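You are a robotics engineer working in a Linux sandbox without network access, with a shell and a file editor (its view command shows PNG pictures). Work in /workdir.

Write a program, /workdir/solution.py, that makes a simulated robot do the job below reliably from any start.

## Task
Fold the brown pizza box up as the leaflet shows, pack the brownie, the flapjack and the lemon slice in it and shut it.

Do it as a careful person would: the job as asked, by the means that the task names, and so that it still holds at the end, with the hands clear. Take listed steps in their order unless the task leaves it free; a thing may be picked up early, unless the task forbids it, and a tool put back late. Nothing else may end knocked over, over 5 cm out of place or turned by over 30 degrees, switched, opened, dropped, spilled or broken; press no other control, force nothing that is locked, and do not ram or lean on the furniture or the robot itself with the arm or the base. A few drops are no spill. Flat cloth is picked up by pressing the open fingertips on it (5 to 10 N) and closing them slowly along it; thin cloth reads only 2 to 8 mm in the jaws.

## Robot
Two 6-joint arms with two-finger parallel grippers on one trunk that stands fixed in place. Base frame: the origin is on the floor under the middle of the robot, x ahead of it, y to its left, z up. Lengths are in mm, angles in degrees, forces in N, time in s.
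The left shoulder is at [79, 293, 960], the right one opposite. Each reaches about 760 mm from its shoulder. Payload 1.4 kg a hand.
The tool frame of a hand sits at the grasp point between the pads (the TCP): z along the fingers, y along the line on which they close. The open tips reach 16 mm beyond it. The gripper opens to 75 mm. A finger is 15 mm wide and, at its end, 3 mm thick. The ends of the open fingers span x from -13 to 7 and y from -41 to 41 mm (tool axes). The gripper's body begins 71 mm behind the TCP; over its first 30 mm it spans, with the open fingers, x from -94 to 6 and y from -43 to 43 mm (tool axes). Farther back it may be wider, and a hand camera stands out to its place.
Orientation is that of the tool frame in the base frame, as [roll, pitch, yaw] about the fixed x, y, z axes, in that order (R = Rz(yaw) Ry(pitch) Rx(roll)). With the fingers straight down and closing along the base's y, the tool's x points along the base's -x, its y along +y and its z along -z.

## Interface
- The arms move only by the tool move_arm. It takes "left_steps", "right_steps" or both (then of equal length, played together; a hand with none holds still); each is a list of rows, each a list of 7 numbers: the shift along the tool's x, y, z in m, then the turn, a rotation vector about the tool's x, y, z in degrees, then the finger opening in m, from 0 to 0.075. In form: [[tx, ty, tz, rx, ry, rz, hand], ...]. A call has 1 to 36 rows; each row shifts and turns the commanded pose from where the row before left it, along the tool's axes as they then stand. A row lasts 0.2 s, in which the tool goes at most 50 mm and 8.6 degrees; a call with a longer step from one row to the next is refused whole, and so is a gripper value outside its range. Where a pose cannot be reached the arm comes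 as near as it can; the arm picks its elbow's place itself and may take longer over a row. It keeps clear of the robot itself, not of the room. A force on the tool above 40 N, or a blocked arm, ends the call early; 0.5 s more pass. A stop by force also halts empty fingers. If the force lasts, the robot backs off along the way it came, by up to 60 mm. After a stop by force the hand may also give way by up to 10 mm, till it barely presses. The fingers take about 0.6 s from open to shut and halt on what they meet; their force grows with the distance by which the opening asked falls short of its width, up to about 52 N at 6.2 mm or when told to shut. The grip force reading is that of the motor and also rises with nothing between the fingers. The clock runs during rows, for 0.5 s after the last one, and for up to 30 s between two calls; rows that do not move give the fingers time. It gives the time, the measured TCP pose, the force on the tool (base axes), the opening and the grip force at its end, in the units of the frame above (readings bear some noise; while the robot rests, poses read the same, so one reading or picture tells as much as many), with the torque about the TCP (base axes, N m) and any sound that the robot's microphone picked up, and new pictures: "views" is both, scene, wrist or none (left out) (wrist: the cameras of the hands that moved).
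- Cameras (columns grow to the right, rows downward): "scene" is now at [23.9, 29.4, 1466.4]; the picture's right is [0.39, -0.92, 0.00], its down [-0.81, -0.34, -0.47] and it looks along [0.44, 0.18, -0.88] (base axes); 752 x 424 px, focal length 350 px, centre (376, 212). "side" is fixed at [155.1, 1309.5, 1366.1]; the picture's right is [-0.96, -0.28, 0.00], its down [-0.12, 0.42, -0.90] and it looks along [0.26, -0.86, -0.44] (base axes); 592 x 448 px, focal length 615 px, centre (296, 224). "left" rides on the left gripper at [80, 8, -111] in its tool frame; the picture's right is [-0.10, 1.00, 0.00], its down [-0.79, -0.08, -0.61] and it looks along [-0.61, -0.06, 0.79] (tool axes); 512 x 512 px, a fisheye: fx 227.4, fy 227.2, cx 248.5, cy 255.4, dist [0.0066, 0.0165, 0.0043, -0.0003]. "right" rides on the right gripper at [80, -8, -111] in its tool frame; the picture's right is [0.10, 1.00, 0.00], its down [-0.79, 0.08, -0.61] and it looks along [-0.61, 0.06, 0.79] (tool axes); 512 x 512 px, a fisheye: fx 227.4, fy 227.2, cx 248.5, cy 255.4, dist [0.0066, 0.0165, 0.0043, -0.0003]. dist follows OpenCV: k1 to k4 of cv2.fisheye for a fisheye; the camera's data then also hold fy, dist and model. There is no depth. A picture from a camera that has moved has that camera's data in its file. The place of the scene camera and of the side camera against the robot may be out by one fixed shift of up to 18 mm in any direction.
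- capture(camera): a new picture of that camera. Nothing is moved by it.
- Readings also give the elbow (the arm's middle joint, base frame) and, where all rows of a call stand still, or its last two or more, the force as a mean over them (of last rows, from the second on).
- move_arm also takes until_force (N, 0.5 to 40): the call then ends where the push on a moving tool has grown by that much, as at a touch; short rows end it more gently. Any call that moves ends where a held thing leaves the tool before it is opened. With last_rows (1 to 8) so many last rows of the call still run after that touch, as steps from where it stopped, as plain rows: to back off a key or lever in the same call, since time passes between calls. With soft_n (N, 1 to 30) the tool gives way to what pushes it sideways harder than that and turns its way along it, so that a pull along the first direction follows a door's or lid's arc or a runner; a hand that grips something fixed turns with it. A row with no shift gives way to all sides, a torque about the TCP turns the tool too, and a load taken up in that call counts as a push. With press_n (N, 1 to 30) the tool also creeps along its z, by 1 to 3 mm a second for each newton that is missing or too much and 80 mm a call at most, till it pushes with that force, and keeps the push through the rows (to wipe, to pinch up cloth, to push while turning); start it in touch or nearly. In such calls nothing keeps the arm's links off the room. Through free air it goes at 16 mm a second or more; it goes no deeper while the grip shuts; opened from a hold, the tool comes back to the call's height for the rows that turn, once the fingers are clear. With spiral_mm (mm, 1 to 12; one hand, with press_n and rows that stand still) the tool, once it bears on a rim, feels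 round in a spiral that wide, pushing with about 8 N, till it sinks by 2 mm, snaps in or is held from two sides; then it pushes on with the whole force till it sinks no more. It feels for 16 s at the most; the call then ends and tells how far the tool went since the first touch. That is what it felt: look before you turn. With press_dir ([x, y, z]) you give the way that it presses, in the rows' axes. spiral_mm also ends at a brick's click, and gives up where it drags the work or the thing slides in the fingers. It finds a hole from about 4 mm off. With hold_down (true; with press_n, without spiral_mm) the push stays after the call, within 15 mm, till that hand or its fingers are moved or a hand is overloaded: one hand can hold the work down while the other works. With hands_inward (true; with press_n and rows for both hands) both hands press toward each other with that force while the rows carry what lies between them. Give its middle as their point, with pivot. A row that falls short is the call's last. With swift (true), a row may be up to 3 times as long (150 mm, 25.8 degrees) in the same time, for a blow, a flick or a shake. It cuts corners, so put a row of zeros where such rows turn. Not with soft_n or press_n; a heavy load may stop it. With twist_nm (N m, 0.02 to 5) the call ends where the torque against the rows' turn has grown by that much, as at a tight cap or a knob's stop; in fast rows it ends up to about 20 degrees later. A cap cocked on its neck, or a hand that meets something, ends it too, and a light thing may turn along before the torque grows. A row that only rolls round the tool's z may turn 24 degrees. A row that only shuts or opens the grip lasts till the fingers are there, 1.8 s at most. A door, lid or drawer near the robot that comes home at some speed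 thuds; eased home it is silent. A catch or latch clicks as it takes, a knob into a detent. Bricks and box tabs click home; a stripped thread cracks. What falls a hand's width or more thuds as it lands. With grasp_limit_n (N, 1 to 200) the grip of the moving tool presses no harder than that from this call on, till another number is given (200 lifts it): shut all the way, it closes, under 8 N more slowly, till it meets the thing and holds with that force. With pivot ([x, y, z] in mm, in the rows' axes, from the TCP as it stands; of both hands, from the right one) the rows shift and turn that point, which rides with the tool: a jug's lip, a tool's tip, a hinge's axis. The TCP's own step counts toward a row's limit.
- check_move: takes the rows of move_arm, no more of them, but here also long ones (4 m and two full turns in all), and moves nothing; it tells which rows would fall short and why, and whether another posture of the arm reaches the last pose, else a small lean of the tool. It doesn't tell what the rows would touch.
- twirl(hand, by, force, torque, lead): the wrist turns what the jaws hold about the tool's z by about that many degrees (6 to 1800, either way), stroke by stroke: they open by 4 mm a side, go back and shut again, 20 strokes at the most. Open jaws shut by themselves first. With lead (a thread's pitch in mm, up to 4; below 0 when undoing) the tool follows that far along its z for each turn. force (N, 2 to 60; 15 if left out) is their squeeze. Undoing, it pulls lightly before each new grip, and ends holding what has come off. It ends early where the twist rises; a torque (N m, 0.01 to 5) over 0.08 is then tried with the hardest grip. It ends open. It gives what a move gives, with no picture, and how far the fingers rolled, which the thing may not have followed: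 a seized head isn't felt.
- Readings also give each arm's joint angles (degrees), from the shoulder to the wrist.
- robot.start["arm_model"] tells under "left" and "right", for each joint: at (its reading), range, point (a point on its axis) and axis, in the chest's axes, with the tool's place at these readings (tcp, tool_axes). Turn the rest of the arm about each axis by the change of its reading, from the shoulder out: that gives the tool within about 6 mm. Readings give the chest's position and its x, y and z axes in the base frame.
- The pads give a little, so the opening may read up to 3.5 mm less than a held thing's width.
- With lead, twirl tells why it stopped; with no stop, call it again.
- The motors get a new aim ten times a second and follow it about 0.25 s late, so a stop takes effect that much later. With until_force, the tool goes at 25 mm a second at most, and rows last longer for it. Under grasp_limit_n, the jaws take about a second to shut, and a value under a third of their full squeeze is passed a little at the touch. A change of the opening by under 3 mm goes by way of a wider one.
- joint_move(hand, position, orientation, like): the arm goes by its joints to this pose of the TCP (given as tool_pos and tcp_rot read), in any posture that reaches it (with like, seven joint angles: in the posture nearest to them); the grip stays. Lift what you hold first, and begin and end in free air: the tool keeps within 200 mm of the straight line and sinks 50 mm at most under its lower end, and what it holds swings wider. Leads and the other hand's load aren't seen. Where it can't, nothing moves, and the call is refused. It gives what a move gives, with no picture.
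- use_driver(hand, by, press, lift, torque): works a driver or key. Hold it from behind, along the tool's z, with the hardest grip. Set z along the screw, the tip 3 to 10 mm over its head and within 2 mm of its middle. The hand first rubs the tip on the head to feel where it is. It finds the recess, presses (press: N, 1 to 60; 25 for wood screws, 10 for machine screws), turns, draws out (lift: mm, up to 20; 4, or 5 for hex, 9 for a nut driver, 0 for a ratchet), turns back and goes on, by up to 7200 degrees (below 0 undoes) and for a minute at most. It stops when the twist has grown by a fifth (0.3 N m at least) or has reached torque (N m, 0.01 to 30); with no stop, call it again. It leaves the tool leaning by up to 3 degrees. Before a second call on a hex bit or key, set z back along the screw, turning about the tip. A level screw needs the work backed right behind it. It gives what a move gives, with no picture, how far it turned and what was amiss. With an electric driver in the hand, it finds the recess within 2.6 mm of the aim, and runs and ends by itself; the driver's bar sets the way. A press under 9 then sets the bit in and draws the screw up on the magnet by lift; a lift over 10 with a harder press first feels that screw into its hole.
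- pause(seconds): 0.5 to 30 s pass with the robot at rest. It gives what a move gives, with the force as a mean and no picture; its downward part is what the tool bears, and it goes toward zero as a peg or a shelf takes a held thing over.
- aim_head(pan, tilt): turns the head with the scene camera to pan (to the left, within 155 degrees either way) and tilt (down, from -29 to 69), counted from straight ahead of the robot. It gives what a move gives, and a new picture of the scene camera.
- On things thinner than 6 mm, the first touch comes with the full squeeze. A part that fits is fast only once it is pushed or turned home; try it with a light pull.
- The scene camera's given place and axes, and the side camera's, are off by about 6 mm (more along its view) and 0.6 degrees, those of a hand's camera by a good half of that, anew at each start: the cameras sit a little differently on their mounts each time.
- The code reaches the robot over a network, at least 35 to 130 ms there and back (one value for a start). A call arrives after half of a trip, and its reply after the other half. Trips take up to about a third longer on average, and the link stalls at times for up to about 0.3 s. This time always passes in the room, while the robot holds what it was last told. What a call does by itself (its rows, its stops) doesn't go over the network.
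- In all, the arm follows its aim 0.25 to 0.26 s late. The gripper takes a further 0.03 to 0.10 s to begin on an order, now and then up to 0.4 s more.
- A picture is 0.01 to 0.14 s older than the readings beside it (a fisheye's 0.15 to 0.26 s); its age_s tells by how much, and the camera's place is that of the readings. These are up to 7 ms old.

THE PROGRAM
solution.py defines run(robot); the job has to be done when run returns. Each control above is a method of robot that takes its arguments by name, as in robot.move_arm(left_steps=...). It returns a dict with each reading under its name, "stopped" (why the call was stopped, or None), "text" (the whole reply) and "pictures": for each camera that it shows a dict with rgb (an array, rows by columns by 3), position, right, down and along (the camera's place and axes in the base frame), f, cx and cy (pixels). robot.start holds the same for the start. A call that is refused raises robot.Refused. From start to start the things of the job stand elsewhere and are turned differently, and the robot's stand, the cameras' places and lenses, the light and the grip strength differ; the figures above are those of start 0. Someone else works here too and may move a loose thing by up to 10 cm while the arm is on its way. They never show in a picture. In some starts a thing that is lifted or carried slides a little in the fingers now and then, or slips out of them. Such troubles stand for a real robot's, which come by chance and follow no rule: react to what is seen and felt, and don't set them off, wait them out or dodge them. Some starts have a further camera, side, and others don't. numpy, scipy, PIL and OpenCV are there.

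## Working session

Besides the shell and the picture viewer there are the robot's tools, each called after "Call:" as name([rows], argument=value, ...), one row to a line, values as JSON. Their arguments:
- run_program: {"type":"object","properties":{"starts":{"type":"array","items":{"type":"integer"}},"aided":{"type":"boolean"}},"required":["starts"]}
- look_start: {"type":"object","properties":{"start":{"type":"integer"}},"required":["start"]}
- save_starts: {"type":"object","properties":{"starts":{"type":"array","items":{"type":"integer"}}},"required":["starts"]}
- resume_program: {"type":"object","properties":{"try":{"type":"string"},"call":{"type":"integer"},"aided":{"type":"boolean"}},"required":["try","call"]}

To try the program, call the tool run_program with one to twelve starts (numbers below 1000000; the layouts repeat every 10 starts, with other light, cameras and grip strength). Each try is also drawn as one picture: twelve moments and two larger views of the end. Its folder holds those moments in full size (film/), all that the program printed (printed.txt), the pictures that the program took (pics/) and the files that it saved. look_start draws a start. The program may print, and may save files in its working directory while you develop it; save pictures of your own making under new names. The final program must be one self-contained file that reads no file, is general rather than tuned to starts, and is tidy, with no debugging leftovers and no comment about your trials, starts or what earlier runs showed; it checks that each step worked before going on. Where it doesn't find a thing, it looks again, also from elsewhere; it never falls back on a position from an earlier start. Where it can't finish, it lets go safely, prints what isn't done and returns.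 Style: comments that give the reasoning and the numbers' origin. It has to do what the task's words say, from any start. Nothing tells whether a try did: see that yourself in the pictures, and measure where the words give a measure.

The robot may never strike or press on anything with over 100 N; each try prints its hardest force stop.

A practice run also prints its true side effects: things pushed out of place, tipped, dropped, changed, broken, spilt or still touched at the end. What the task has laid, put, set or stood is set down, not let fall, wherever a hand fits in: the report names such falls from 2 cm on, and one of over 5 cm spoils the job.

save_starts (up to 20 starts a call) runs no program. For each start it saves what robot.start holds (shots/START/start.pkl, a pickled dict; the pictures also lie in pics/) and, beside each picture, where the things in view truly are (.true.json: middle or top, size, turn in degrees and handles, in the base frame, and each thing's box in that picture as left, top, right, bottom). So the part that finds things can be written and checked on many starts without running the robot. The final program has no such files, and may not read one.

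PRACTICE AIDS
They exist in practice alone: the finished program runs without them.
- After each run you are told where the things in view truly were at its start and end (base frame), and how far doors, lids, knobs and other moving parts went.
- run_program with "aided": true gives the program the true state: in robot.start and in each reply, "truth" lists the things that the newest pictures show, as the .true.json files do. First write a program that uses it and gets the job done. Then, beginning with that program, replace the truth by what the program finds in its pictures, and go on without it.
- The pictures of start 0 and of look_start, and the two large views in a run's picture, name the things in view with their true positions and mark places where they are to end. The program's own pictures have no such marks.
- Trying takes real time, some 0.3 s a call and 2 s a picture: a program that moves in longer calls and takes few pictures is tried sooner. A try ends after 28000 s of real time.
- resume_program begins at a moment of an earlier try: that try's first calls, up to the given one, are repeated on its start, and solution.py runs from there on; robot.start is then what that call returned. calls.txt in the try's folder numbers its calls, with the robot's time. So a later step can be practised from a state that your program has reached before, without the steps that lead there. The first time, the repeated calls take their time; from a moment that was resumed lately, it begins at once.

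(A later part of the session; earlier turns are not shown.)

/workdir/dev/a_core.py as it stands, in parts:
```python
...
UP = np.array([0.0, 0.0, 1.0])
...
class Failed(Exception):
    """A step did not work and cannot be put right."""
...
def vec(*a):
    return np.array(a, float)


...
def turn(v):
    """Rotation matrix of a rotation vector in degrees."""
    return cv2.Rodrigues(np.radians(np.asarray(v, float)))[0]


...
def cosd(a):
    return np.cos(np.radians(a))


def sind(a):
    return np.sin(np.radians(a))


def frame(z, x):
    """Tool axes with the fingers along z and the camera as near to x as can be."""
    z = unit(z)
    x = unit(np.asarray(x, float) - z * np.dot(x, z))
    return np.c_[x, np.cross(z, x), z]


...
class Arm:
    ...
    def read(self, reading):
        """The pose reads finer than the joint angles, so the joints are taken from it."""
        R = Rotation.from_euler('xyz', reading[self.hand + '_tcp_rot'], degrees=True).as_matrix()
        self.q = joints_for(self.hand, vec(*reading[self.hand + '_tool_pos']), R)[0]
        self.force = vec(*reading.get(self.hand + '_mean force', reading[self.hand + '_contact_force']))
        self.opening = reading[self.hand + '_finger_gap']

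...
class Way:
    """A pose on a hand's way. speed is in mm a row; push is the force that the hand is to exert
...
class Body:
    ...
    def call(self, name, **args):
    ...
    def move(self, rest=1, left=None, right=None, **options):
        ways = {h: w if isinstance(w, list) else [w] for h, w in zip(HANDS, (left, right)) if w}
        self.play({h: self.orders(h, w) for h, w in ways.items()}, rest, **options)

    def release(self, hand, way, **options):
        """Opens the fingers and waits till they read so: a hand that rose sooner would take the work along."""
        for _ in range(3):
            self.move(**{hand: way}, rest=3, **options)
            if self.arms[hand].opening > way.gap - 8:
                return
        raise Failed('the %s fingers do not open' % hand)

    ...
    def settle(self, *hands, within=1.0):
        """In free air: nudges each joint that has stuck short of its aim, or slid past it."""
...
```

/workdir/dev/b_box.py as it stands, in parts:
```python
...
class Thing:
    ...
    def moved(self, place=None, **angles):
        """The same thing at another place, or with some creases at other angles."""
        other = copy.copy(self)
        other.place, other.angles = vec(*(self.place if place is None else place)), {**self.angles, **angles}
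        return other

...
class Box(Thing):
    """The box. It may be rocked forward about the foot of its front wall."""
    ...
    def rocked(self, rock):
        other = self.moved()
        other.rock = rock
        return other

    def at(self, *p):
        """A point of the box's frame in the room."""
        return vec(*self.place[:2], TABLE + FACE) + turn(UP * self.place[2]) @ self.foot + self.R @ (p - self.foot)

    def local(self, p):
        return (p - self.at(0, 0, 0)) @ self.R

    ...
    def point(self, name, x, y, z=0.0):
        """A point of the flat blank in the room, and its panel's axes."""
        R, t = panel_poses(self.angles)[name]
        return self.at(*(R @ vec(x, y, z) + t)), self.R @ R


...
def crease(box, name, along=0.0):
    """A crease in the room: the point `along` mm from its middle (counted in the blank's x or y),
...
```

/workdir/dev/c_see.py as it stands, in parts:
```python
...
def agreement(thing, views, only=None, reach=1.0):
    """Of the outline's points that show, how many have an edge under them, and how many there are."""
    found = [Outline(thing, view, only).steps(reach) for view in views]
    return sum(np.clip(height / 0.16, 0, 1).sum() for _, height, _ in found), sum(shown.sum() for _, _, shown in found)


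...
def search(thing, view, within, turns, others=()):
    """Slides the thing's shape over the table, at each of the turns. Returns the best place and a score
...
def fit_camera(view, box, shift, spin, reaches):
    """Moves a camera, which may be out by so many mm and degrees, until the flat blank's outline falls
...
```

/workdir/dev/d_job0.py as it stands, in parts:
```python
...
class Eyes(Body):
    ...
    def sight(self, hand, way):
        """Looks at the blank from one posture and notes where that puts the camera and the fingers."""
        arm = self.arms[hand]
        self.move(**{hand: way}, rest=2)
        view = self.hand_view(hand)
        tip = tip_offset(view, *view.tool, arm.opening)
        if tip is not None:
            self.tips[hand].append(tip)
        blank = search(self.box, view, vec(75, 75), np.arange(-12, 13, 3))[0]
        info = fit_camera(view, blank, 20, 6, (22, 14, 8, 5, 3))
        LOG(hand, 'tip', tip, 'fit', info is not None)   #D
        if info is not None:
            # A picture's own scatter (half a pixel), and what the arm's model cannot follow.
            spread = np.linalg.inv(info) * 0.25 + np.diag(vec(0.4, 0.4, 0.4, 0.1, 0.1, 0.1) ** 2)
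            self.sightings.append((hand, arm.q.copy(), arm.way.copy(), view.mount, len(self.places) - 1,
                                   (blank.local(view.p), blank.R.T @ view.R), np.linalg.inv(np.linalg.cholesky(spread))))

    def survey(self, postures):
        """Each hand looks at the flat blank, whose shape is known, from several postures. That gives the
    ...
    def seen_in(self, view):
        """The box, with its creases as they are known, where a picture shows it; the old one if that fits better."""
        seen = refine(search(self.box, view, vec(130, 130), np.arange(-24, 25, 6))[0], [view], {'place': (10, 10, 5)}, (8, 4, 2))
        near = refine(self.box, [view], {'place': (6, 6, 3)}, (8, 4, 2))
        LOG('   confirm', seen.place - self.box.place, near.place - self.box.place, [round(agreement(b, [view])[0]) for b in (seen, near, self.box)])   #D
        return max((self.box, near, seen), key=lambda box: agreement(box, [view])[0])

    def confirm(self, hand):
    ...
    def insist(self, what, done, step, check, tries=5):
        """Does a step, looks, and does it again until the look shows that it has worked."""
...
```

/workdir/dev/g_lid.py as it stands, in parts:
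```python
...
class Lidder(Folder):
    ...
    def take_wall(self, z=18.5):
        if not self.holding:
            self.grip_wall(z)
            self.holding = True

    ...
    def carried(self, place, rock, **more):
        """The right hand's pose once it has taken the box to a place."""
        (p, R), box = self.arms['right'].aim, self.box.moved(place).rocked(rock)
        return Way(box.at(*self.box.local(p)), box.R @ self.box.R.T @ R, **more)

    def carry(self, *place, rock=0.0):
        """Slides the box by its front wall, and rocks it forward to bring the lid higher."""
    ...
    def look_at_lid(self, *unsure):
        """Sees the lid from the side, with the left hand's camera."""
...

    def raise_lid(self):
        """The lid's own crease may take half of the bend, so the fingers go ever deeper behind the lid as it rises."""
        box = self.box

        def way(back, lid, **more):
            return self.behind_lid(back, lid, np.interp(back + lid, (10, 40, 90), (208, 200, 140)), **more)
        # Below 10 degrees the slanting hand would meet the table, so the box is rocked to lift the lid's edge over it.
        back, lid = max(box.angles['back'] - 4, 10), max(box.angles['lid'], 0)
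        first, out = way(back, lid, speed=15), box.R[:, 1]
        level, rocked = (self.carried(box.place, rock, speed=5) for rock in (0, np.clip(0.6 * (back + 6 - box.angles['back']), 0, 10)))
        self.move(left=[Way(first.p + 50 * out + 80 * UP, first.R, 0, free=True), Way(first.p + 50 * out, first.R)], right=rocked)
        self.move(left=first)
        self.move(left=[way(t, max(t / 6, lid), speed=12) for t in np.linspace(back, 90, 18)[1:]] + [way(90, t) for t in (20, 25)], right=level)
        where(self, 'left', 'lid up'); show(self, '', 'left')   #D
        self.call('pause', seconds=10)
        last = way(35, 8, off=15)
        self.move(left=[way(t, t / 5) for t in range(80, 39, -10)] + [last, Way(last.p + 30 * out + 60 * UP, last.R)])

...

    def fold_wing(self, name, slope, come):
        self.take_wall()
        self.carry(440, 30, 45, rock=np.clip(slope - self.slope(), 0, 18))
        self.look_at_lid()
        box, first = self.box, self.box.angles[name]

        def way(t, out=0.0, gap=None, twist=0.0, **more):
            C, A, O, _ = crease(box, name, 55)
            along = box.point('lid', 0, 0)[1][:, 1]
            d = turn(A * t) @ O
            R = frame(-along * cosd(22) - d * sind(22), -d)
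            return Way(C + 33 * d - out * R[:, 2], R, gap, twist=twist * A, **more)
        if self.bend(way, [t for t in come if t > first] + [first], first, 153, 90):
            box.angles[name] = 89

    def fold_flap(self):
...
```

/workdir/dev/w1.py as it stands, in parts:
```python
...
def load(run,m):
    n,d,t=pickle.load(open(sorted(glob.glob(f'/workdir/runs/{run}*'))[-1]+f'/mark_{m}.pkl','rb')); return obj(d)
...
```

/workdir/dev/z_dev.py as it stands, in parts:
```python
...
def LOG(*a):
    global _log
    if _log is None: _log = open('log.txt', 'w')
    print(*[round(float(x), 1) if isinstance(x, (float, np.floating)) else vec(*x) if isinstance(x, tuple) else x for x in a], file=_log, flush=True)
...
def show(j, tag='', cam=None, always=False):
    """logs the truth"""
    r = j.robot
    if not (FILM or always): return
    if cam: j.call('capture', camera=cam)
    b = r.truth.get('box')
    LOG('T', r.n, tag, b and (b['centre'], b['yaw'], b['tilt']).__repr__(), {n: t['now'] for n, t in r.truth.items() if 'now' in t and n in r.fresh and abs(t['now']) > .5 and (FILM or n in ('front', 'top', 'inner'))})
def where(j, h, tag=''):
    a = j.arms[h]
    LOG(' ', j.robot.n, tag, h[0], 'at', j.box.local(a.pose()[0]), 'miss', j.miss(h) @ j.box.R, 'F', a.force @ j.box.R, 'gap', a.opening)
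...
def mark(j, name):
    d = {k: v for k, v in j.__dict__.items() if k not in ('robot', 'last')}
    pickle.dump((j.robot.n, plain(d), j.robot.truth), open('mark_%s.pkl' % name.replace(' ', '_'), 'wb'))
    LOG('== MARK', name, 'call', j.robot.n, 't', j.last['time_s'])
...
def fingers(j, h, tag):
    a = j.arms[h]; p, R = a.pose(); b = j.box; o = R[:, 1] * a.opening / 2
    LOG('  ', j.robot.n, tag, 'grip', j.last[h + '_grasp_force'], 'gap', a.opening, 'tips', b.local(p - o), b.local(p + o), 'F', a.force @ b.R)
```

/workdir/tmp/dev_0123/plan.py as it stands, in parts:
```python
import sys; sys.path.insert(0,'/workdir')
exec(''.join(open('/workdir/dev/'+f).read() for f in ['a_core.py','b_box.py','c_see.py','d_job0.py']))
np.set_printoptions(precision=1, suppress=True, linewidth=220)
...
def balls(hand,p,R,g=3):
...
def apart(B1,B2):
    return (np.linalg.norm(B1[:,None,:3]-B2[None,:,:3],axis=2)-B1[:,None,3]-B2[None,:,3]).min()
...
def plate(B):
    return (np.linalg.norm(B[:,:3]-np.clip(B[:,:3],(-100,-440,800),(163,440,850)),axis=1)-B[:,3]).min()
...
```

```bash
cd /workdir; ./sum 075; cat sum lg; cat dev/dry | head -80
```

```text
075_start40 P call 583 t 1258.5
      1 !! locking the front wall the finger slipped off the inner wall
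      1 !! sliding the box the box has been moved
      1 !! locking the front wall a move was cut short: right hand out of reach, approached as far as the arm can: row 8 (row 8: the arm would meet the other 
      1 !! drawing back a move was cut short: left hand out of reach, approached as far as the arm can: row 1 (row 1: the arm would meet the other arm; short 
      1 !! locking the front wall a move was cut short: stopped in row 13 (left hand): the force on the tool passed its limit at 41 N (the readings are from a
      1 !! folding the lid's wing a move was cut short: left hand out of reach, approached as far as the arm can: row 2 (row 2: the arm would meet the robot's
      1 !! packing the brownie a move was cut short: stopped in row 8 (right hand): the held thing left the tool; the commanded pose is now the measured one
      1 !! packing the lemon slice a move was cut short: stopped in row 8 (right hand): the held thing left the tool; the commanded pose is now the measured o
      1 !! shut the lid shutting the lid did not work
075_start41 K10 call 469 t 989.2
075_start42 K10 call 458 t 992.9
075_start43 K10 call 454 t 992.2
075_start44 H call 296 t 711.1
      5 !! locking the front wall the inner wall did not close on the ears
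      1 !! roll the front wall over the ears locking the front wall did not work
075_start45 P call 489 t 1035.7
      1 !! shut the lid shutting the lid did not work
075_start46 K10 call 462 t 970.6
075_start47 K10 call 524 t 1120.7
      1 !! moving the brownie aside a move was cut short: stopped in row 8 (right hand): the held thing left the tool; the commanded pose is now the measured 
075_start48 K10 call 506 t 1029.0
075_start49 K2 call 46 t 76.0
      5 !! sliding the box the box has been moved
      1 !! slide the flat box into reach sliding the box did not work
      5 !! sliding the box the box has been moved
      1 !! slide the flat box into reach sliding the box did not work
      5 !! sliding the box the box has been moved
      1 !! slide the flat box into reach sliding the box did not work
075_start55 K8 call 348 t 818.4
      1 !! pack the cakes the lemon slice is nowhere to be seen
075_start56 K3 call 68 t 124.3
      1 !! fold the sides up raising a side did not work
#!/bin/bash
cd /workdir; for d in runs/$1_*; do echo "${d#runs/} $(grep MARK $d/log.txt|tail -1 | cut -c9-)"; grep -E '^!!|Failed |Failed:|Error' $d/log.txt | grep -v 'raise Failed' | cut -c1-${2:-150} | uniq -c; done
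#!/bin/bash
# lg RUN_start [width] [all]
f=$(ls -d /workdir/runs/*$1* | tail -1)/log.txt
sed "s/  */ /g; s/\[ /[/g; s/ \]/]/g; s/'//g; s/\.0\b//g; s/back ear/be/g; s/front ear/fe/g; s/: / /g" $f | cut -c1-${2:-200}
#!/usr/bin/env python3
# dry [layouts]: runs solution.py against a robot that is always where it was aimed, with perfect eyes
import sys,os,pickle,json,traceback; sys.path.insert(0,'/workdir'); os.chdir('/workdir/tmp')
import solution as S, numpy as np
S.RESUME=None
for n in ('keep','versus','gauge','mark','where','fingers','show'): setattr(S,n,lambda *a,**k:None)
def LOG(*a):
    if a and isinstance(a[0],str) and (a[0].startswith('!!') or 'Error' in a[0] or 'Failed' in a[0]): print(*a)
S.LOG=LOG
G=dict(S.__dict__); src=open('/workdir/dev/plan.py').read(); exec(src[src.index('def hull'):src.index('def fold_axes')]+src[src.index('def plate'):src.index('def path_balls')],G)
EDGE=[295,332,295,247,243,292,285,238,285,290]; END=[-360,-365,-464,-465,-360,-262,-415,-320,-350,-368]
def here(): return ' '.join([f'{f.name}:{f.lineno}' for f in traceback.extract_stack() if 'solution' in f.filename and f.name not in('move','orders','step','<dictcomp>','<lambda>','insist')][-2:])
def fs(): return {f.name for f in traceback.extract_stack()}
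low={}; cur={}
def note(k,v,*more):
    if v<low.get(k,(99,))[0]: low[k]=(round(v),'L%d'%cur['L'],*more)
def call(self,name,**a):
    self.robot.n+=1
    for h,arm in self.arms.items():
        arm.q=arm.aim_q+S.PLAY*arm.way; arm.opening=arm.gap
        if arm.gap==0: arm.opening=40 if fs()&{'lift','set_down','bring_over','lay'} else 0 if 'press_roll' in fs() else 8 if h=='right' and fs()&{'grip_wall','roll_over','lock_roll','carry'} else 2
    self.heard+=' click' if 'press_roll' in here() else ''
    return {**cur['st'],'stopped':None}
S.Body.call=call
o=S.Arm.order
def order(self,p,R,push):
    r=self.solve(p,R)[1]
    if r<12: note((self.hand,here()),r,p.round(),self.solve(p,R)[0].round())
    out=o(self,p,R,push)
    P,A,tcp,ax=S.links(self.hand,self.aim_q); J=np.c_[np.cross(A,(tcp-P)/1000),A]
    f=np.linalg.norm(np.linalg.solve(J,self.way*S.vec(.5,1.4,1.3,1,.9,.7)*S.STIFF+J@push)[:3])
    if f>PH: note(('phantom',self.hand,here()),-f,p.round(),self.aim_q.round())
    H=G['hull'](self.gap); z=(p+H[:,:3]@R.T)[:,2]-H[:,3]-S.TABLE
    k=np.argmin(np.where(H[:,2]<-40,z,99))
    if z[k]<25: note(('table',self.hand,here()),z[k],H[k],p.round())
    return out
PH=float(os.environ.get('PH',33))
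S.Arm.order=order
op=S.Body.play
def play(self,orders,*a,**k):
    for i in range(0,max(len(o) for o in orders.values()),2):
        B={}
        for h,arm in self.arms.items():
            q,g=orders[h][min(i,len(orders[h])-1)] if h in orders else (arm.told,arm.gap)
            _,_,p,R=S.links(h,q); B[h]=G['balls'](h,p+R@S.TIP,R,g)[0]
        for tag,v,lim in (('apart',G['apart'](B['left'],B['right']),42),('plate',min(G['plate'](b[:27]) for b in B.values()),36)):
            if v<lim: note((tag,here()),v,'row',i)
    return op(self,orders,*a,**k)
S.Body.play=play
E=S.Eyes
class V:
    def coloured(s,n): return None
    def pixels(s,P): return P
S.sample=lambda im,P: 1.*(np.arange(len(P))<29)
E.hand_view=E.scene_view=lambda *a:V()
E.seen_in=lambda s,v:s.box
def survey(self,postures):
    self.park(*S.HANDS); self.box=self.box or S.Box(*cur['T']['brown pizza box']); self.edge,self.end=EDGE[cur['L']],END[cur['L']]
    for hand,s in S.SIDE.items():
        for x,y,z,out,aside,roll in postures: self.move(**{hand:self.look_way(hand,self.box.at(0,0,z)+(x,s*y,0),out,s*aside,s*roll)})
        p,R=self.arms[hand].aim; self.move(**{hand:[S.Way(p+40*S.UP,R),self.park_way(hand)]})
E.survey=survey
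def fit_box(self,views,unsure=(),**k):
    for n in unsure:
        if 'ear' in n: self.box.angles[n]=88
    return self.box
E.fit_box=fit_box
S.Folder.bears=lambda *a:True
def cake_in(self,view,cake,*a,**k): 
    c=cake.moved(cur['T'][cake.name]); return c
S.Packer.cake_in=cake_in
for fn in ('draw','lift','let_go','shove'):
    def wrap(fn=fn,f=getattr(S.Packer,fn)):
        def g(self,*a,**k):
            if fn=='let_go': p,R=self.arms['right'].aim; cur['T'][cur['held']]=S.vec(p[0]-12*R[0,0],p[1]-12*R[1,0],np.degrees(np.arctan2(R[1,0],R[0,0]))%180); cur['moves']+=' %s>%d,%d'%(cur['held'][0],p[0],p[1])
            r=f(self,*a,**k)
            if fn=='draw': cur['T'][a[0]][:2]=a[1][:2]; cur['moves']+=' %s~%d,%d'%(a[0][0],*a[1][:2])
            if fn=='shove': cur['T'][a[0]][:2]=self.box.at(-8,a[1],0)[:2]
            if fn=='lift': cur['held']=a[0]
            return r
```

```bash
cd /workdir/dev; cp -r /workdir/dev /workdir/dev_bak_075; cat > o18.py <<'E'
src=open('plan.py').read(); exec(src[:src.index('def fold_axes')]); exec(src[src.index('def plate'):src.index('def path_balls')])
def way(box,rock,back,lid,flap,pitch,out=0,x=-30):
    b=box.rocked(rock).moved(back=back,lid=lid); C,A,O,_=crease(b,'flap',x); d=turn(A*flap)@O
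    return C+(16+out)*d, frame(-d,-A)@turn((0,pitch,0))
for place in [(420,60,8),(420,45,8),(430,45,8),(440,45,12),(440,60,12),(430,30,10)]:
  box=Box(*place)
  for rock,f0 in ((18,10),):
    path=[(rock,-2,-2,f0,50),(rock-3,-2,-2,f0,50),(rock,-2,-2,f0,0),(rock,10,6,-8,0),(rock/2,30,8,-10,0),(0,50,8,-10,0),(0,70,8,-10,0),(0,90,10,-10,0),(0,90,24,0,0),(0,36,3,0,0),(0,36,3,0,50)]
    print(place)
    for pitch in (-25,-30,-35,-40):
        o=[]
        for r,bk,l,f,out in path:
            p,R=way(box,r,bk,l,f,pitch,out); B,room,q=balls('left',p,R,40)
            bb=box.rocked(r); Br,rr,_=balls('right',bb.at(-10,-93.2,18.5),bb.R@frame(-UP,(-1,0,0))@turn((0,-18,0)),8)
            o.append('%d'%room+('r%d'%rr if rr<20 else '')+('p%d'%plate(B[:27]) if plate(B[:27])<40 else '')+('a%d'%apart(B,Br) if apart(B,Br)<60 else ''))
        print('   ',pitch,' '.join(o))
E
python3 o18.py; cd ..; ./lg 075_start45 220 | grep -n -A14 'MARK K6'
```

```text
(420, 60, 8)
    -25 6 4 22 22 31 43 41 25 -4a10 32 26
    -30 13 11 20p38 20 30 43 47 30 2a8 31 31
    -35 19 18p31 17p32 19 29 39 50 36 9a0 30 29
    -40 17 15p20 16p26 18 29 33 46 41 15a-8 29 27
(420, 45, 8)
    -25 10 8 21 21 31 44 42 24 -8a10 32 29
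    -30 18 15p35 19p38 20 30 43 48 29 0a6 31 31
    -35 19 18p24 17p32 19 30 37 51 35 5a-4 31 29
    -40 16 15p16 16p26 18 31 32 46 40 12a-12 30 28
(430, 45, 8)
    -25 12 9 21 21 31 44 43 24 -10a10 32 31
    -30 20 17 19 20 31 44 48 29 -1a8 32 31
    -35 18 17p30 17p38 19 31 39 52 35 5a-1 31 29
    -40 16 14p22 16p32 19 32 33 47 41 12a-9 31 28
(440, 45, 12)
    -25 18 16p34 20 21 32 46 43 22 -23a10 33 32
    -30 20 19p24 18p35 20 32 40 49 27 -9a7 33 31
    -35 18 16p18 17p29 20 33 35 52 33 0a-2 32 30
    -40 16p39 14p13 16p24 20 29 29 47 38 6a-12 25 29
(440, 60, 12)
    -25 14 11 21 21 31 45 43 23 -12a10 33 32
    -30 21 19p30 19p35 20 31 42 48 29 -4a8 32 31
    -35 18 17p20 17p29 19 31 36 51 34 3a1 31 29
    -40 16p39 14p13 16p24 19 32 31 47 39 10a-7 28 28
(430, 30, 10)
    -25 18 16p33 20 21 32 45 43 22 -23a10 33 32
    -30 20 19p25 18p37 20 32 40 49 27 -9a4 33 31
    -35 18 16p19 17p30 20 33 34 52 32 -1a-7 31 30
    -40 16 14p14 16p25 21 29 29 47 38 6a-16 25 29
147:== MARK K6 call 284 t 641.8
148- confirm [0.3 -3.4 0.1] [0.3 -3.4 0.1] [372, 372, 333]
149- 296 wall grip 58.1 gap 8.5 tips [-10. -97.1 19.] [-10. -88.6 19.1] F [0.1 0.7 0.1]
150- 301 lid up l at [-2.8 41.6 177.9] miss [-2.8 1. -3.3] F [1. 0.6 2.8] gap 0.1
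151- fit 394 425
152- fit 394 425
153-V 305 lid [419.8 95.9 6.9] err [-2.6 1.4 -0.7] front 90/90 top 80/81 inner 100/100 back -5/0 lid 64/ flap 0/2 side+ 90/89 fe+ 90/90 be+ 90/82 side- 90/89 fe- 90/90 be- 90/91
154-== MARK J call 305 t 690.9
155-== MARK K7 call 305 t 690.9
156- fit 274 350
157-V 308 lid [432.3 32.5 45.4] err [-5.7 2.9 -1.2] front 90/90 top 80/81 inner 100/100 back 5/-1 lid 51/ flap 0/1 side+ 90/89 fe+ 90/90 be+ 90/82 side- 90/89 fe- 90/90 be- 90/91
158- 312 pinched grip 57.6 gap 2.1 tips [119.5 231. 124.] [119.4 232.8 122.8] F [1.7 0.5 2.2]
159- 314 over grip 58 gap 1.9 tips [56.8 221.2 135.9] [57.6 219.8 136.9] F [-0.2 -3.7 -0.2]
160- fit 262 314
161-V 320 lid [434.9 31.7 46.] err [-4.2 2. -0.6] front 90/90 top 80/80 inner 100/100 back 0/-2 lid 53/ flap 0/-1 side+ 90/89 fe+ 90/90 be+ 90/82 wing+ 91/ side- 90/89 fe- 90/90 be- 90/91
```

```bash
cd /workdir/dev; python3 - <<'E'
s=open('g_lid.py').read()
a=s.index("    def raise_lid(self):"); b=s.index("    def fold_wing(")
new='''    def flap_way(self, box, flap, along, out=0.0, gap=None, fold=0.0, twist=0.0, **more):
        """The left fingers 30 mm onto the lid's flap from its free edge, or `out` mm short of that."""
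        C, A, O, N = crease(box, 'flap', along)
        d = turn(A * flap) @ O
        return Way(C + (16 + out) * d, frame(-d, -A) @ turn((0, -29, 0)), gap, push=fold * (N + O / 2), twist=twist * A, **more)

    def pinch(self, way, come, first):
        """Brings the left fingers round a flap of the lid, by way of the angles `come`, and shuts them."""
        self.move(left=[way(t, 48, 60, free=t == come[0]) for t in come])
        self.settle('left', within=2)
        self.move(left=way(first))
        self.move(left=way(first, gap=0), rest=4)
        fingers(self, 'left', 'pinched'); show(self, '', 'left')   #D
        if self.arms['left'].opening < 0.6:
            raise Failed('the fingers did not get the card')

    def raise_lid(self):
        """A push on the lid's edge would bend the lid's own crease as soon as the back wall's. So the fingers
        pinch the flap and keep it bent back by 10 degrees, which takes that much load off the lid's crease."""
        box = self.box
        back, lid = box.angles['back'], box.angles['lid']
        self.pinch(lambda t, *a, **more: self.flap_way(box, t, -30, *a, **more), [10], 10)

        def way(t, lid, flap=-10.0, rock=0.0, **more):
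            return self.flap_way(box.rocked(rock).moved(back=t, lid=lid), flap, -30, **more)
        # The box comes level again while the wall rises its first 40 degrees; the lid gives 8 degrees under the load.
        shares = np.linspace(0, 1, 17)[1:]
        self.move(left=[way(back + (50 - back) * k, lid + (8 - lid) * min(4 * k, 1), 10 - 20 * min(4 * k, 1), box.rock * (1 - k),
                            fold=1.6 * min(4 * k, 1), twist=-0.2 * min(4 * k, 1)) for k in shares],
                  right=[self.carried(box.place, box.rock * (1 - k)) for k in shares], rest=0)
        box.rock = 0.0
        fingers(self, 'left', 'half up'); where(self, 'left'); show(self, '', 'left', True)   #D
        self.move(left=[way(t, 8, fold=1.7, twist=-0.2) for t in np.linspace(50, 90, 13)[1:]] + [way(90, 18, fold=2.2, twist=-0.2, speed=10)])
        fingers(self, 'left', 'lid up'); where(self, 'left'); show(self, '', 'scene', True)   #D
        self.call('pause', seconds=10)
        self.move(left=[way(t, t / 9, -t / 18) for t in range(85, 34, -5)])
        self.release('left', way(36, 3, 0, gap=38))
        self.move(left=way(36, 3, 0, out=50))

    def slope(self):
        return self.box.angles['back'] + self.box.angles['lid']

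    def raise_back(self):
        def step():
            self.take_wall()
            # Rocked by 18 degrees, the flat lid ends 14 cm above the table, where the left hand gets round it.
            self.carry(430, 52, 8, rock=np.clip(18 - self.slope() / 2, 0, 18))
            self.look_at_lid()
            self.raise_lid()
            self.box.angles.update(back=36, lid=3)
        self.insist('raising the back wall', lambda: self.box.angles['back'] > 20 and self.slope() > 30, step, lambda: self.look_at_lid('back'))
        mark(self, 'J')   #D

    def bend(self, way, come, first, until, rests):
        """Pinches a flap of the lid, turns it well past its place and holds it there till the crease has set."""
        self.pinch(way, come, first)
        self.move(left=[way(t, twist=0.25) for t in np.linspace(first, until, 17)[1:]])
        fingers(self, 'left', 'over'); show(self, '', 'left')   #D
        self.call('pause', seconds=8)
        self.move(left=[way(t) for t in np.linspace(until, rests, 8)[1:]])
        self.release('left', way(rests, gap=38))
        self.move(left=way(rests, 50))

'''
s=s[:a]+new+s[b:]
s=s.replace("""        if self.bend(way, [t for t in come if t > first] + [first], first, 153, 90):
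            box.angles[name] = 89
""","""        self.bend(way, [t for t in come if t > first] + [first], first, 153, 90)
        box.angles[name] = 89
""")
s=s.replace("""        def way(t, out=0.0, gap=None, twist=0.0, **more):
            C, A, O, _ = crease(box.moved(back=box.angles['back'] - np.interp(t, (50, 110), (0, 10))), 'flap', -20)
            d = turn(A * t) @ O
            return Way(C + (16 + out) * d, frame(-d, -A) @ turn((0, -30, 0)), gap, twist=twist * A, **more)
        if self.bend(way, [first], first, 130, 70):
            box.angles['flap'] = 68
""","""        def way(t, *a, **more):
            return self.flap_way(box.moved(back=box.angles['back'] - np.interp(t, (50, 110), (0, 10))), t, -20, *a, **more)
        self.bend(way, [first], first, 130, 70)
        box.angles['flap'] = 68
""")
open('g_lid.py','w').write(s)
E
cd ..; ./mkall; cd dev; ./dry 0 3 2>&1 | tail -40; tail -20 dry
```

```text
The box is folded, packed and shut.
0  f>330,-272 b>391,42 f>418,-24 l~530,-200 l>402,15
The box is folded, packed and shut.
3  f>391,42 l>418,-24 b~342,-270 b>402,15
right attempt:983 get_ready:905 6 L0 [397. 103. 891.] [ 54.  52.  46.  65. 110.  48.]
phantom right attempt:983 get_ready:905 -40 L0 [397. 103. 891.] [ 54.  52.  46.  65. 110.  48.]
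apart attempt:983 push_ear:1204 32 L3 row 20
apart attempt:983 push_ear:1207 39 L3 row 0
left bend:1490 pinch:1443 7 L0 [ 241.   87. 1032.] [55.  3. 86. 81. 98. -4.]
left fold_wing:1510 bend:1496 6 L0 [ 251.   95. 1035.] [47.  3. 85. 82. 90.  2.]
left attempt:983 look_at_lid:1419 10 L3 [ 272.  119. 1034.] [40. -1. 88. 78. 90.  2.]
    def wrap(fn=fn,f=getattr(S.Packer,fn)):
        def g(self,*a,**k):
            if fn=='let_go': p,R=self.arms['right'].aim; cur['T'][cur['held']]=S.vec(p[0]-12*R[0,0],p[1]-12*R[1,0],np.degrees(np.arctan2(R[1,0],R[0,0]))%180); cur['moves']+=' %s>%d,%d'%(cur['held'][0],p[0],p[1])
            r=f(self,*a,**k)
            if fn=='draw': cur['T'][a[0]][:2]=a[1][:2]; cur['moves']+=' %s~%d,%d'%(a[0][0],*a[1][:2])
            if fn=='shove': cur['T'][a[0]][:2]=self.box.at(-8,a[1],0)[:2]
            if fn=='lift': cur['held']=a[0]
            return r
        setattr(S.Packer,fn,g)
    wrap()
BOX=[[458,228,-3.8],[496,136,1.7],[497,46,16.7],[457,71,22.4],[388.55,132.87,-11.05],[479,292,21],[492,44,18],[444,280,12],[457,251,-16.4],[522,115,9.3]]
for L in map(int,sys.argv[1:] or range(10)):
    T={}
    for k in (L,L+10):
        for f in ('scene','right','left'): T.update({t['name']:S.vec(*t['centre'][:2],t['yaw']) for t in json.load(open(f'/workdir/shots/{k}/pics/000_{f}.true.json'))['things'] if t['name'] in S.CAKES})
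    T['brown pizza box']=BOX[L]
    cur.update(L=L,T=T,moves='',st=pickle.load(open(f'/workdir/shots/{L}/start.pkl','rb')))
    class Rb: start=cur['st']; Refused=KeyError
    S.run(Rb()); print(L,cur['moves'],flush=True)
for k,v in low.items(): print(*k,*v)
```

```bash
cd /workdir/dev; python3 - <<'E'
s=open('g_lid.py').read()
s=s.replace("""        if self.arms['left'].opening < 0.6:
            raise Failed('the fingers did not get the card')
""","""        if self.arms['left'].opening < 0.6:
            self.move(left=way(first, 48))
            raise Failed('the fingers did not get the card')
""")
open('g_lid.py','w').write(s)
s=open('d_job0.py').read()
a=s.index("        blank = search(self.box, view, vec(75, 75)"); b=s.index("    def survey(")
s=s[:a]+'''        fits = []
        # The blank's straight edges lie so close together that a fit may settle on the wrong ones: two starts are tried.
        for blank in (self.box, search(self.box, view, vec(75, 75), np.arange(-12, 13, 3))[0]):
            seen = copy.copy(view)
            info = fit_camera(seen, blank, 20, 6, (22, 14, 8, 5, 3))
            hits, count = agreement(blank, [seen])
            if info is not None and hits > 0.62 * count:
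                fits.append((hits / count, info, (blank.local(seen.p), blank.R.T @ seen.R)))
        LOG(hand, 'tip', tip, 'fit', [round(f[0], 2) for f in fits])   #D
        if fits:
            _, info, pose = max(fits, key=lambda fit: fit[0])
            # A picture's own scatter (half a pixel), and what the arm's model cannot follow.
            spread = np.linalg.inv(info) * 0.25 + np.diag(vec(0.4, 0.4, 0.4, 0.1, 0.1, 0.1) ** 2)
            self.sightings.append((hand, arm.q.copy(), arm.way.copy(), view.mount, len(self.places) - 1,
                                   pose, np.linalg.inv(np.linalg.cholesky(spread))))

'''+s[b:]
s=s.replace("""        return max((self.box, near, seen), key=lambda box: agreement(box, [view])[0])
""","""        return max((self.box, near, seen), key=lambda box: agreement(box, [view])[0] / (1.25 if box is seen else 1))
""")
open('d_job0.py','w').write(s)
E
cat > o19.py <<'E'
src=open('plan.py').read(); exec(src[:src.index('def fold_axes')]); exec(src[src.index('def plate'):src.index('def path_balls')])
def way(box,name,t,out=0):
    C,A,O,_=crease(box,name,55); along=box.point('lid',0,0)[1][:,1]; d=turn(A*t)@O
    R=frame(-along*cosd(22)-d*sind(22),-d); return C+33*d-out*R[:,2],R
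for place in [(440,30,45),(450,30,45),(455,20,45),(460,30,45),(450,30,38)]:
  print(place)
  for rock,back,lid in ((14,36,8),(18,36,3),(18,34,0),(22,34,0),(24,34,0),(24,36,3),(11,36,0),(13,34,0)):
    box=Box(*place).rocked(rock).moved(back=back,lid=lid); o=[]
    Br,rr,_=balls('right',box.at(-10,-93.2,18.5),box.R@frame(-UP,(-1,0,0))@turn((0,-18,0)),8)
    for name,path in (('wing-',[(75,48),(50,48),(25,48),(0,48),(0,0),(50,0),(100,0),(153,0),(90,50)]),('wing+',[(0,48),(0,0),(50,0),(100,0),(153,0),(90,50)])):
        for t,out in path:
            B,room,q=balls('left',*way(box,name,t,out),40)
            o.append('%d'%room+('p%d'%plate(B[:27]) if plate(B[:27])<40 else '')+('a%d'%apart(B,Br) if apart(B,Br)<45 else ''))
        o.append('|')
    print('   ',rock,back,lid,'R%d p%d'%(rr,plate(Br[:27])),' '.join(o))
E
python3 o19.py; cd ..; ./lg 075_start44 200 | sed -n '/MARK K5/,$p' | head -90
```

```text
(440, 30, 45)
    14 36 8 R18 p251 9 11 15 21 35 23 20 29 8 | 4 17 10 20 43 6 |
    18 36 3 R13 p257 7 9 13 19 34 20 18 27 6 | 2 15 7 18 41 3 |
    18 34 0 R13 p257 13 15 18 21 38 26 24 32 13 | 5 18 14 25 44 10 |
    22 34 0 R9 p262 5 7 12 17 32 19 16 25 4 | 0 13 5 16 39 1 |
    24 34 0 R6 p265 0 3 8 15 29 14 11 22 0 | -2 10 0 11 35 -4 |
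    24 36 3 R6 p265 -8 -3 3 11 24 8 4 16 -9 | -7 5 -7 3 28 -16 |
    11 36 0 R21 p247 24 24 25 27 32 37 35 40 24 | 12 25 24 36 30 22 |
    13 34 0 R19 p250 22 23 24 26 33 35 34 40 22 | 10 24 23 35 31 20 |
(450, 30, 45)
    14 36 8 R12 p261 9 12 17 23 37 23 20 29 8 | 4 16 9 20 44 5 |
    18 36 3 R7 p267 7 10 15 21 35 21 17 27 6 | 2 14 6 17 41 2 |
    18 34 0 R7 p267 14 16 19 24 40 27 24 32 13 | 5 18 13 24 45 10 |
    22 34 0 R2 p272 5 8 13 19 34 19 16 25 4 | 0 13 4 15 40 0 |
    24 34 0 R0 p275 0 4 10 17 31 15 11 21 0 | -2 10 0 10 36 -5 |
    24 36 3 R0 p275 -8 -3 4 13 26 8 3 15 -10 | -8 5 -9 2 29 -20 |
    11 36 0 R15 p257 25 25 27 30 31 38 36 42 24 | 12 25 24 37 31 22 |
    13 34 0 R13 p260 23 24 26 28 32 36 34 41 23 | 10 24 22 35 32 20 |
(455, 20, 45)
    14 36 8 R11 p266 9 12 17 24 38 23 20 30 8 | 5 18 9 19 44 5 |
    18 36 3 R6 p272 6 10 15 22 36 21 17 28 6 | 3 16 6 17 42 2 |
    18 34 0 R6 p272 14 16 20 26 42 27 24 34 13 | 7 20 13 24 47 10 |
    22 34 0 R1 p277 4 8 13 21 35 19 15 26 4 | 1 14 4 15 40 0 |
    24 34 0 R-1 p280 0 3 10 18 32 15 11 22 -1 | -1 11 0 10 36 -6 |
    24 36 3 R-1 p280 -10 -4 4 13 26 7 2 16 -11 | -7 5 -11 0 29 -28 |
    11 36 0 R14 p262 25 26 29 32 32 39 36 42 25 | 14 27 25 37 32 22 |
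    13 34 0 R12 p265 24 25 27 31 33 37 35 43 23 | 12 26 23 35 34 21 |
(460, 30, 45)
    14 36 8 R6 p271 9 12 18 24 39 24 20 29 8 | 3 16 8 19 44 4 |
    18 36 3 R1 p277 7 10 16 23 37 22 17 27 6 | 1 14 5 17 42 1 |
    18 34 0 R1 p277 14 16 21 26 41 28 24 32 13 | 5 18 12 24 44 9 |
    22 34 0 R-3 p282 5 8 14 21 36 20 15 25 4 | 0 12 3 15 41 0 |
    24 34 0 R-6 p285 0 4 11 19 33 15 11 21 -1 | -3 9 -2 10 36 -7 |
    24 36 3 R-6 p285 -9 -3 5 14 27 8 2 15 -11 | -9 3 -13 0 29 -27 |
    11 36 0 R9 p267 25 27 29 32 30 39 36 42 24 | 12 25 23 37 32 22 |
    13 34 0 R7 p270 24 25 28 31 31 38 35 41 23 | 10 24 22 35 33 20 |
(450, 30, 38)
    14 36 8 R25 p239 10 15 20 26 37 26 19 23 8 | -6 7 2 19 33 2 |
    18 36 3 R22 p244 8 13 19 24 39 24 16 21 6 | -8 4 0 16 34 0 |
    18 34 0 R22 p244 15 18 23 26 32 30 23 25 12 | -5 8 6 23 33 7 |
    22 34 0 R19 p249 6 11 17 23 39 22 14 19 4 | -11 2 -3 14 34 -3 |
    24 34 0 R17 p251 2 7 14 21 36 18 10 15 0 | -15 0 -9 9 35 -10 |
    24 36 3 R17 p251 -6 0 9 17 30 12 3 10 -9 | -25 -6 -26 0 32 -27 |
    11 36 0 R27 p235 25 28 30 29 20 40 34 34 23 | 1 15 17 35 30 19 |
    13 34 0 R26 p238 24 26 29 29 22 39 32 33 22 | 0 13 15 33 31 18 |
== MARK K5 call 206 t 480.1
== MARK be call 206 t 480.1
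== MARK fe call 206 t 480.1
 confirm [-1.2 -0.3 -0.1] [-1.2 -0.4 -0.1] [229, 229, 226]
 214 engaged r at [-9.7 -209.3 -1.] miss [2.3 1.3 0.5] F [-5.7 -12.8 2.] gap 0
 215 lifted r at [-8.9 -164.8 54.9] miss [3.1 28.6 7.7] F [-2.3 -7.6 7.2] gap 0
 bears 34.2
 217 under r at [-14.8 -199.5 0.1] miss [-2.8 11.1 1.5] F [-4.5 -5.3 3.2] gap 0
 218 second r at [-11.6 -153.9 64.9] miss [0.4 12.2 -3.9] F [-0.9 -2.1 -3.7] gap 0
 bears 13.7
 219 up r at [-12. -86.4 94.8] miss [-0. 14.6 5.8] F [-6.5 -5. -0.1] gap 0
== MARK G call 219 t 509.2
 220 30 grip 0.1 gap 22.3 tips [-17.2 -91.4 73.] [-17.3 -70.1 79.7] F [5.7 3.8 -0.6]
 221 60 grip 0.1 gap 49.3 tips [-25.8 -115.8 41.3] [-25.1 -70.6 61.] F [0.1 -0. 1.2]
 222 90 grip 0.2 gap 60.4 tips [-28.2 -123.1 12.2] [-27. -66.8 34.3] F [-4.7 -2.6 0.8]
 225 120 grip 0.1 gap 41.1 tips [-20.1 -105.6 11.8] [-20.2 -65.4 20.1] F [-5.6 -3.9 1.4]
 226 150 grip 0 gap 28.4 tips [-14.4 -97.6 13.6] [-14.6 -69.2 15.1] F [-4.8 -4.3 0.8]
 227 low grip 0.1 gap 32.4 tips [-16.4 -101.2 1.4] [-16.3 -68.8 0.9] F [-5.4 -6. 7.9]
 228 squeezed grip 38.7 gap 0 tips [-14. -90.4 3.1] [-14. -90.4 3.1] F [5.7 5.6 -0.]
== MARK H call 228 t 528.1
!! locking the front wall the inner wall did not close on the ears
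 fit 410 439
V 231 look [422.1 109.5 3.5] err [1.7 -2. -0.7] front 2/0 top 20/41 inner 25/2 side+ 86/85 fe+ 89/88 be+ 86/84 side- 89/85 fe- 90/89 be- 93/93
== MARK be call 232 t 543.8
== MARK fe call 232 t 543.8
 confirm [-0.4 4.8 1.] [-0.3 3.9 1.1] [195, 201, 154]
 237 up r at [-13.8 -55.7 76.6] miss [-1.8 14.8 0.9] F [-5.5 -5. -1.2] gap 0
== MARK G call 237 t 556.4
 238 60 grip 0 gap 49.8 tips [-26.5 -116.5 34.8] [-25.8 -70.8 54.6] F [0.4 -0.2 1.7]
 239 90 grip 0.1 gap 60.6 tips [-28.7 -123.9 11.] [-27.8 -67.5 33.1] F [-4.5 -2.8 0.9]
 242 120 grip 0 gap 41.6 tips [-21.1 -106.2 12.] [-21.3 -65.4 20.4] F [-5.7 -4.3 1.3]
 243 150 grip 0.2 gap 27.8 tips [-14.9 -97. 14.4] [-15. -69.2 15.9] F [-5.9 -5.1 1.5]
 244 low grip 0.2 gap 31.6 tips [-18.7 -101.7 1.5] [-18.7 -70.1 1.1] F [-5.7 -5.8 8.]
 245 squeezed grip 42.6 gap 0 tips [-14.5 -89.4 3.1] [-14.5 -89.4 3.1] F [5.8 5.6 -0.4]
== MARK H call 245 t 573.5
!! locking the front wall the inner wall did not close on the ears
 fit 415 441
V 248 look [422.7 109.2 3.5] err [2.3 -2.3 -0.7] front 3/0 top 15/42 inner 29/2 side+ 85/85 fe+ 89/88 be+ 86/84 side- 89/85 fe- 90/89 be- 93/93
== MARK be call 249 t 589.1
== MARK fe call 249 t 589.1
 confirm [-1. 4.5 0.9] [-1. 3.5 1.1] [206, 209, 147]
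 254 up r at [-13.2 -56.1 76.2] miss [-1.2 15.5 -0.3] F [-6.1 -5.4 0.] gap 0.1
== MARK G call 254 t 601.7
 255 60 grip 0.1 gap 49.1 tips [-24.3 -114.8 39.4] [-23.9 -69.8 59.1] F [-0.1 0.3 1.3]
 256 90 grip 0 gap 59.9 tips [-28.1 -122.6 10.8] [-27. -66.8 32.5] F [-4.4 -2.1 1.4]
 259 120 grip 0 gap 41.3 tips [-20.9 -107.7 13.6] [-21.1 -67.2 21.8] F [-5.5 -4.6 0.3]
 260 150 grip 0 gap 28.1 tips [-15. -99. 15.7] [-15.2 -70.9 17.2] F [-6.2 -5.3 0.7]
 261 low grip 0.1 gap 31.7 tips [-19.1 -103.1 1.8] [-19.1 -71.4 1.] F [-5.7 -6. 7.9]
 262 squeezed grip 41.5 gap 0 tips [-14.9 -90.1 3.2] [-14.9 -90.1 3.2] F [5.1 5.1 -0.5]
== MARK H call 262 t 620.2
!! locking the front wall the inner wall did not close on the ears
 fit 412 439
V 265 look [423.6 107.5 3.6] err [2.2 -2.9 -0.6] front 1/0 top 28/42 inner 16/2 side+ 85/85 fe+ 89/88 be+ 86/84 side- 89/85 fe- 90/89 be- 93/93
== MARK be call 266 t 635.5
== MARK fe call 266 t 635.5
 confirm [-0.7 5.8 0.9] [-0.6 4.1 1.1] [195, 196, 135]
 271 up r at [-14.8 -56.3 77.3] miss [-2.8 13.8 1.7] F [-5.2 -5.5 -0.1] gap 0
== MARK G call 271 t 648.1
 272 60 grip 0 gap 49.4 tips [-26. -114.2 41.8] [-25.7 -68.9 61.6] F [1.3 1.1 1.8]
 273 90 grip 0.1 gap 60.4 tips [-30.2 -123.3 11.2] [-29.2 -67.1 33.3] F [-5.7 -1.7 1.4]
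 276 120 grip 0.1 gap 40.8 tips [-22. -106.3 13.8] [-22.2 -66.3 22.] F [-5.8 -3.5 1.7]
 277 150 grip 0 gap 28 tips [-14.9 -99.1 14.7] [-15.1 -71.1 16.3] F [-6.1 -4.2 0.7]
 278 low grip 0 gap 31.8 tips [-18.2 -104.3 1.4] [-18.2 -72.5 0.9] F [-5. -4.8 7.5]
 279 squeezed grip 40.7 gap 0 tips [-14.3 -92.5 3.1] [-14.3 -92.5 3.1] F [5.2 5. -0.7]
== MARK H call 279 t 665.6
!! locking the front wall the inner wall did not close on the ears
 fit 412 440
V 282 look [422.9 106.5 3.9] err [1.5 -3. -0.4] front 2/0 top 21/42 inner 25/2 side+ 86/85 fe+ 89/88 be+ 87/84 side- 89/85 fe- 90/88 be- 92/93
== MARK be call 283 t 681
== MARK fe call 283 t 681
 confirm [1.9 4.3 0.8] [2. 3.5 0.9] [194, 196, 133]
 288 up r at [-12.4 -55.4 78.] miss [-0.4 15. 2.5] F [-5.7 -5.8 0.4] gap 0
== MARK G call 288 t 693.7
 289 60 grip 0.2 gap 49.8 tips [-28. -116.4 38.] [-27.2 -70.7 57.9] F [1.9 0.6 0.5]
 290 90 grip 0 gap 60.1 tips [-29.7 -123.4 13.4] [-28.8 -67.5 35.4] F [-4.8 -2.1 0.4]
 293 120 grip 0 gap 41.6 tips [-21.9 -106.6 14.1] [-22.2 -65.9 22.3] F [-5.7 -4.3 1.]
 294 150 grip 0.1 gap 27.8 tips [-13.2 -97.4 14.2] [-13.3 -69.6 15.7] F [-6.2 -5. 0.2]
 295 low grip 0 gap 31.9 tips [-18. -103.5 1.6] [-18. -71.6 0.9] F [-5.5 -5.4 7.6]
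 296 squeezed grip 42.9 gap 0 tips [-12.3 -91.8 3.] [-12.3 -91.8 3.] F [5.3 5.3 -0.7]
== MARK H call 296 t 711.1
!! locking the front wall the inner wall did not close on the ears
 fit 411 441
V 299 look [423.3 106.6 4.] err [0.9 -2.9 -0.2] front 2/0 top 16/42 inner 29/2 side+ 86/85 fe+ 89/88 be+ 86/84 side- 89/85 fe- 90/88 be- 92/93
!! roll the front wall over the ears locking the front wall did not work
```

```bash
cd /workdir; for d in runs/07[25]_*; do echo "${d#runs/} $(sed -n '/MARK K5/,/MARK [HK]6\?/p' $d/log.txt | grep -E ' (lifted|second|up) r| (30|60) grip|^!!' | head -7 | sed -E 's/ +/ /g; s/\[ /[/g; s/ F \[.*//; s/grip.*tips \[[^]]*\]//; s/ r at / /; s/^ [0-9]+ //; s/\.[0-9]*//g; s/miss /m/; s/\[-?[0-9]+ /[/g' | cut -c1-60 | tr '\n' ';')"; done
```

```text
072_start30 lifted [-184 46] m[9 -0];second [-153 68] m[12 -0];up [-95 92 ] m[5 3 ];
072_start31 lifted [-182 47] m[10 0];second [-157 65] m[8 -3];up [-96 91] m[4 2];
072_start32 lifted [-195 41] m[-2 -6];second [-164 65] m[1 -3];up [-96 93] m[5 4];
072_start33 lifted [-192 41] m[1 -5];second [-176 67] m[-10 -0];up [-98 90] m[2 1];
072_start34 lifted [-193 44] m[0 -2];second [-166 66 ] m[-0 -2];up [-97 92] m[3 3];
072_start35 
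072_start36 lifted [-187 44] m[5 -2];second [-160 66] m[5 -1];up [-94 92] m[6 3];
072_start37 lifted [-194 44] m[-0 -3];second [-162 66] m[3 -2 ];up [-95 94] m[5 5];
072_start38 lifted [-187 45] m[6 -2 ];second [-163 63] m[2 -5];up [-98 90] m[2 1];
072_start39 lifted [-192 42] m[1 -4];second [-169 65] m[-3 -3];up [-95 91] m[5 2];
075_start40 lifted [-193 43] m[-0 -4];second [-165 68] m[1 -0];up [-94 93] m[6 4];!! locking the front wall the finger slipped off the inner w;!! sliding the box the box has been moved;!! locking the front wall a move was cut short: right hand o;!! drawing back a move was cut short: left hand out of reach;
075_start41 lifted [-132 43] m[61 -3];second [-144 68] m[22 -0];lifted [-130 43] m[62 -4 ];second [-145 69] m[20 0];lifted [-191 44] m[2 -2];second [-171 66] m[-5 -2];up [-95 93] m[5 4];
075_start42 lifted [-183 47] m[10 0];second [-154 65] m[11 -3 ];up [-95 92] m[5 3];
075_start43 lifted [-188 44] m[5 -2];second [-159 66] m[6 -2];up [-97 91 ] m[3 2 ];
075_start44 lifted [-164 54] m[28 7];second [-153 64] m[12 -3];up [-86 94] m[14 5];
075_start45 lifted [-185 45] m[8 -1];second [-155 70] m[10 1];up [-95 90] m[5 1];
075_start46 lifted [-186 48] m[6 0];second [-155 64] m[10 -3];up [-94 93] m[6 4];
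075_start47 lifted [-186 45] m[7 -2 ];second [-160 66] m[6 -2];up [-97 90] m[3 1];
075_start48 lifted [-195 41] m[-2 -5];second [-170 68] m[-4 -0];up [-96 92] m[4 3];
075_start49 
075_start55 lifted [-193 44] m[-0 -3 ];second [-165 68] m[0 -0];up [-95 93] m[5 4];
075_start56 
```

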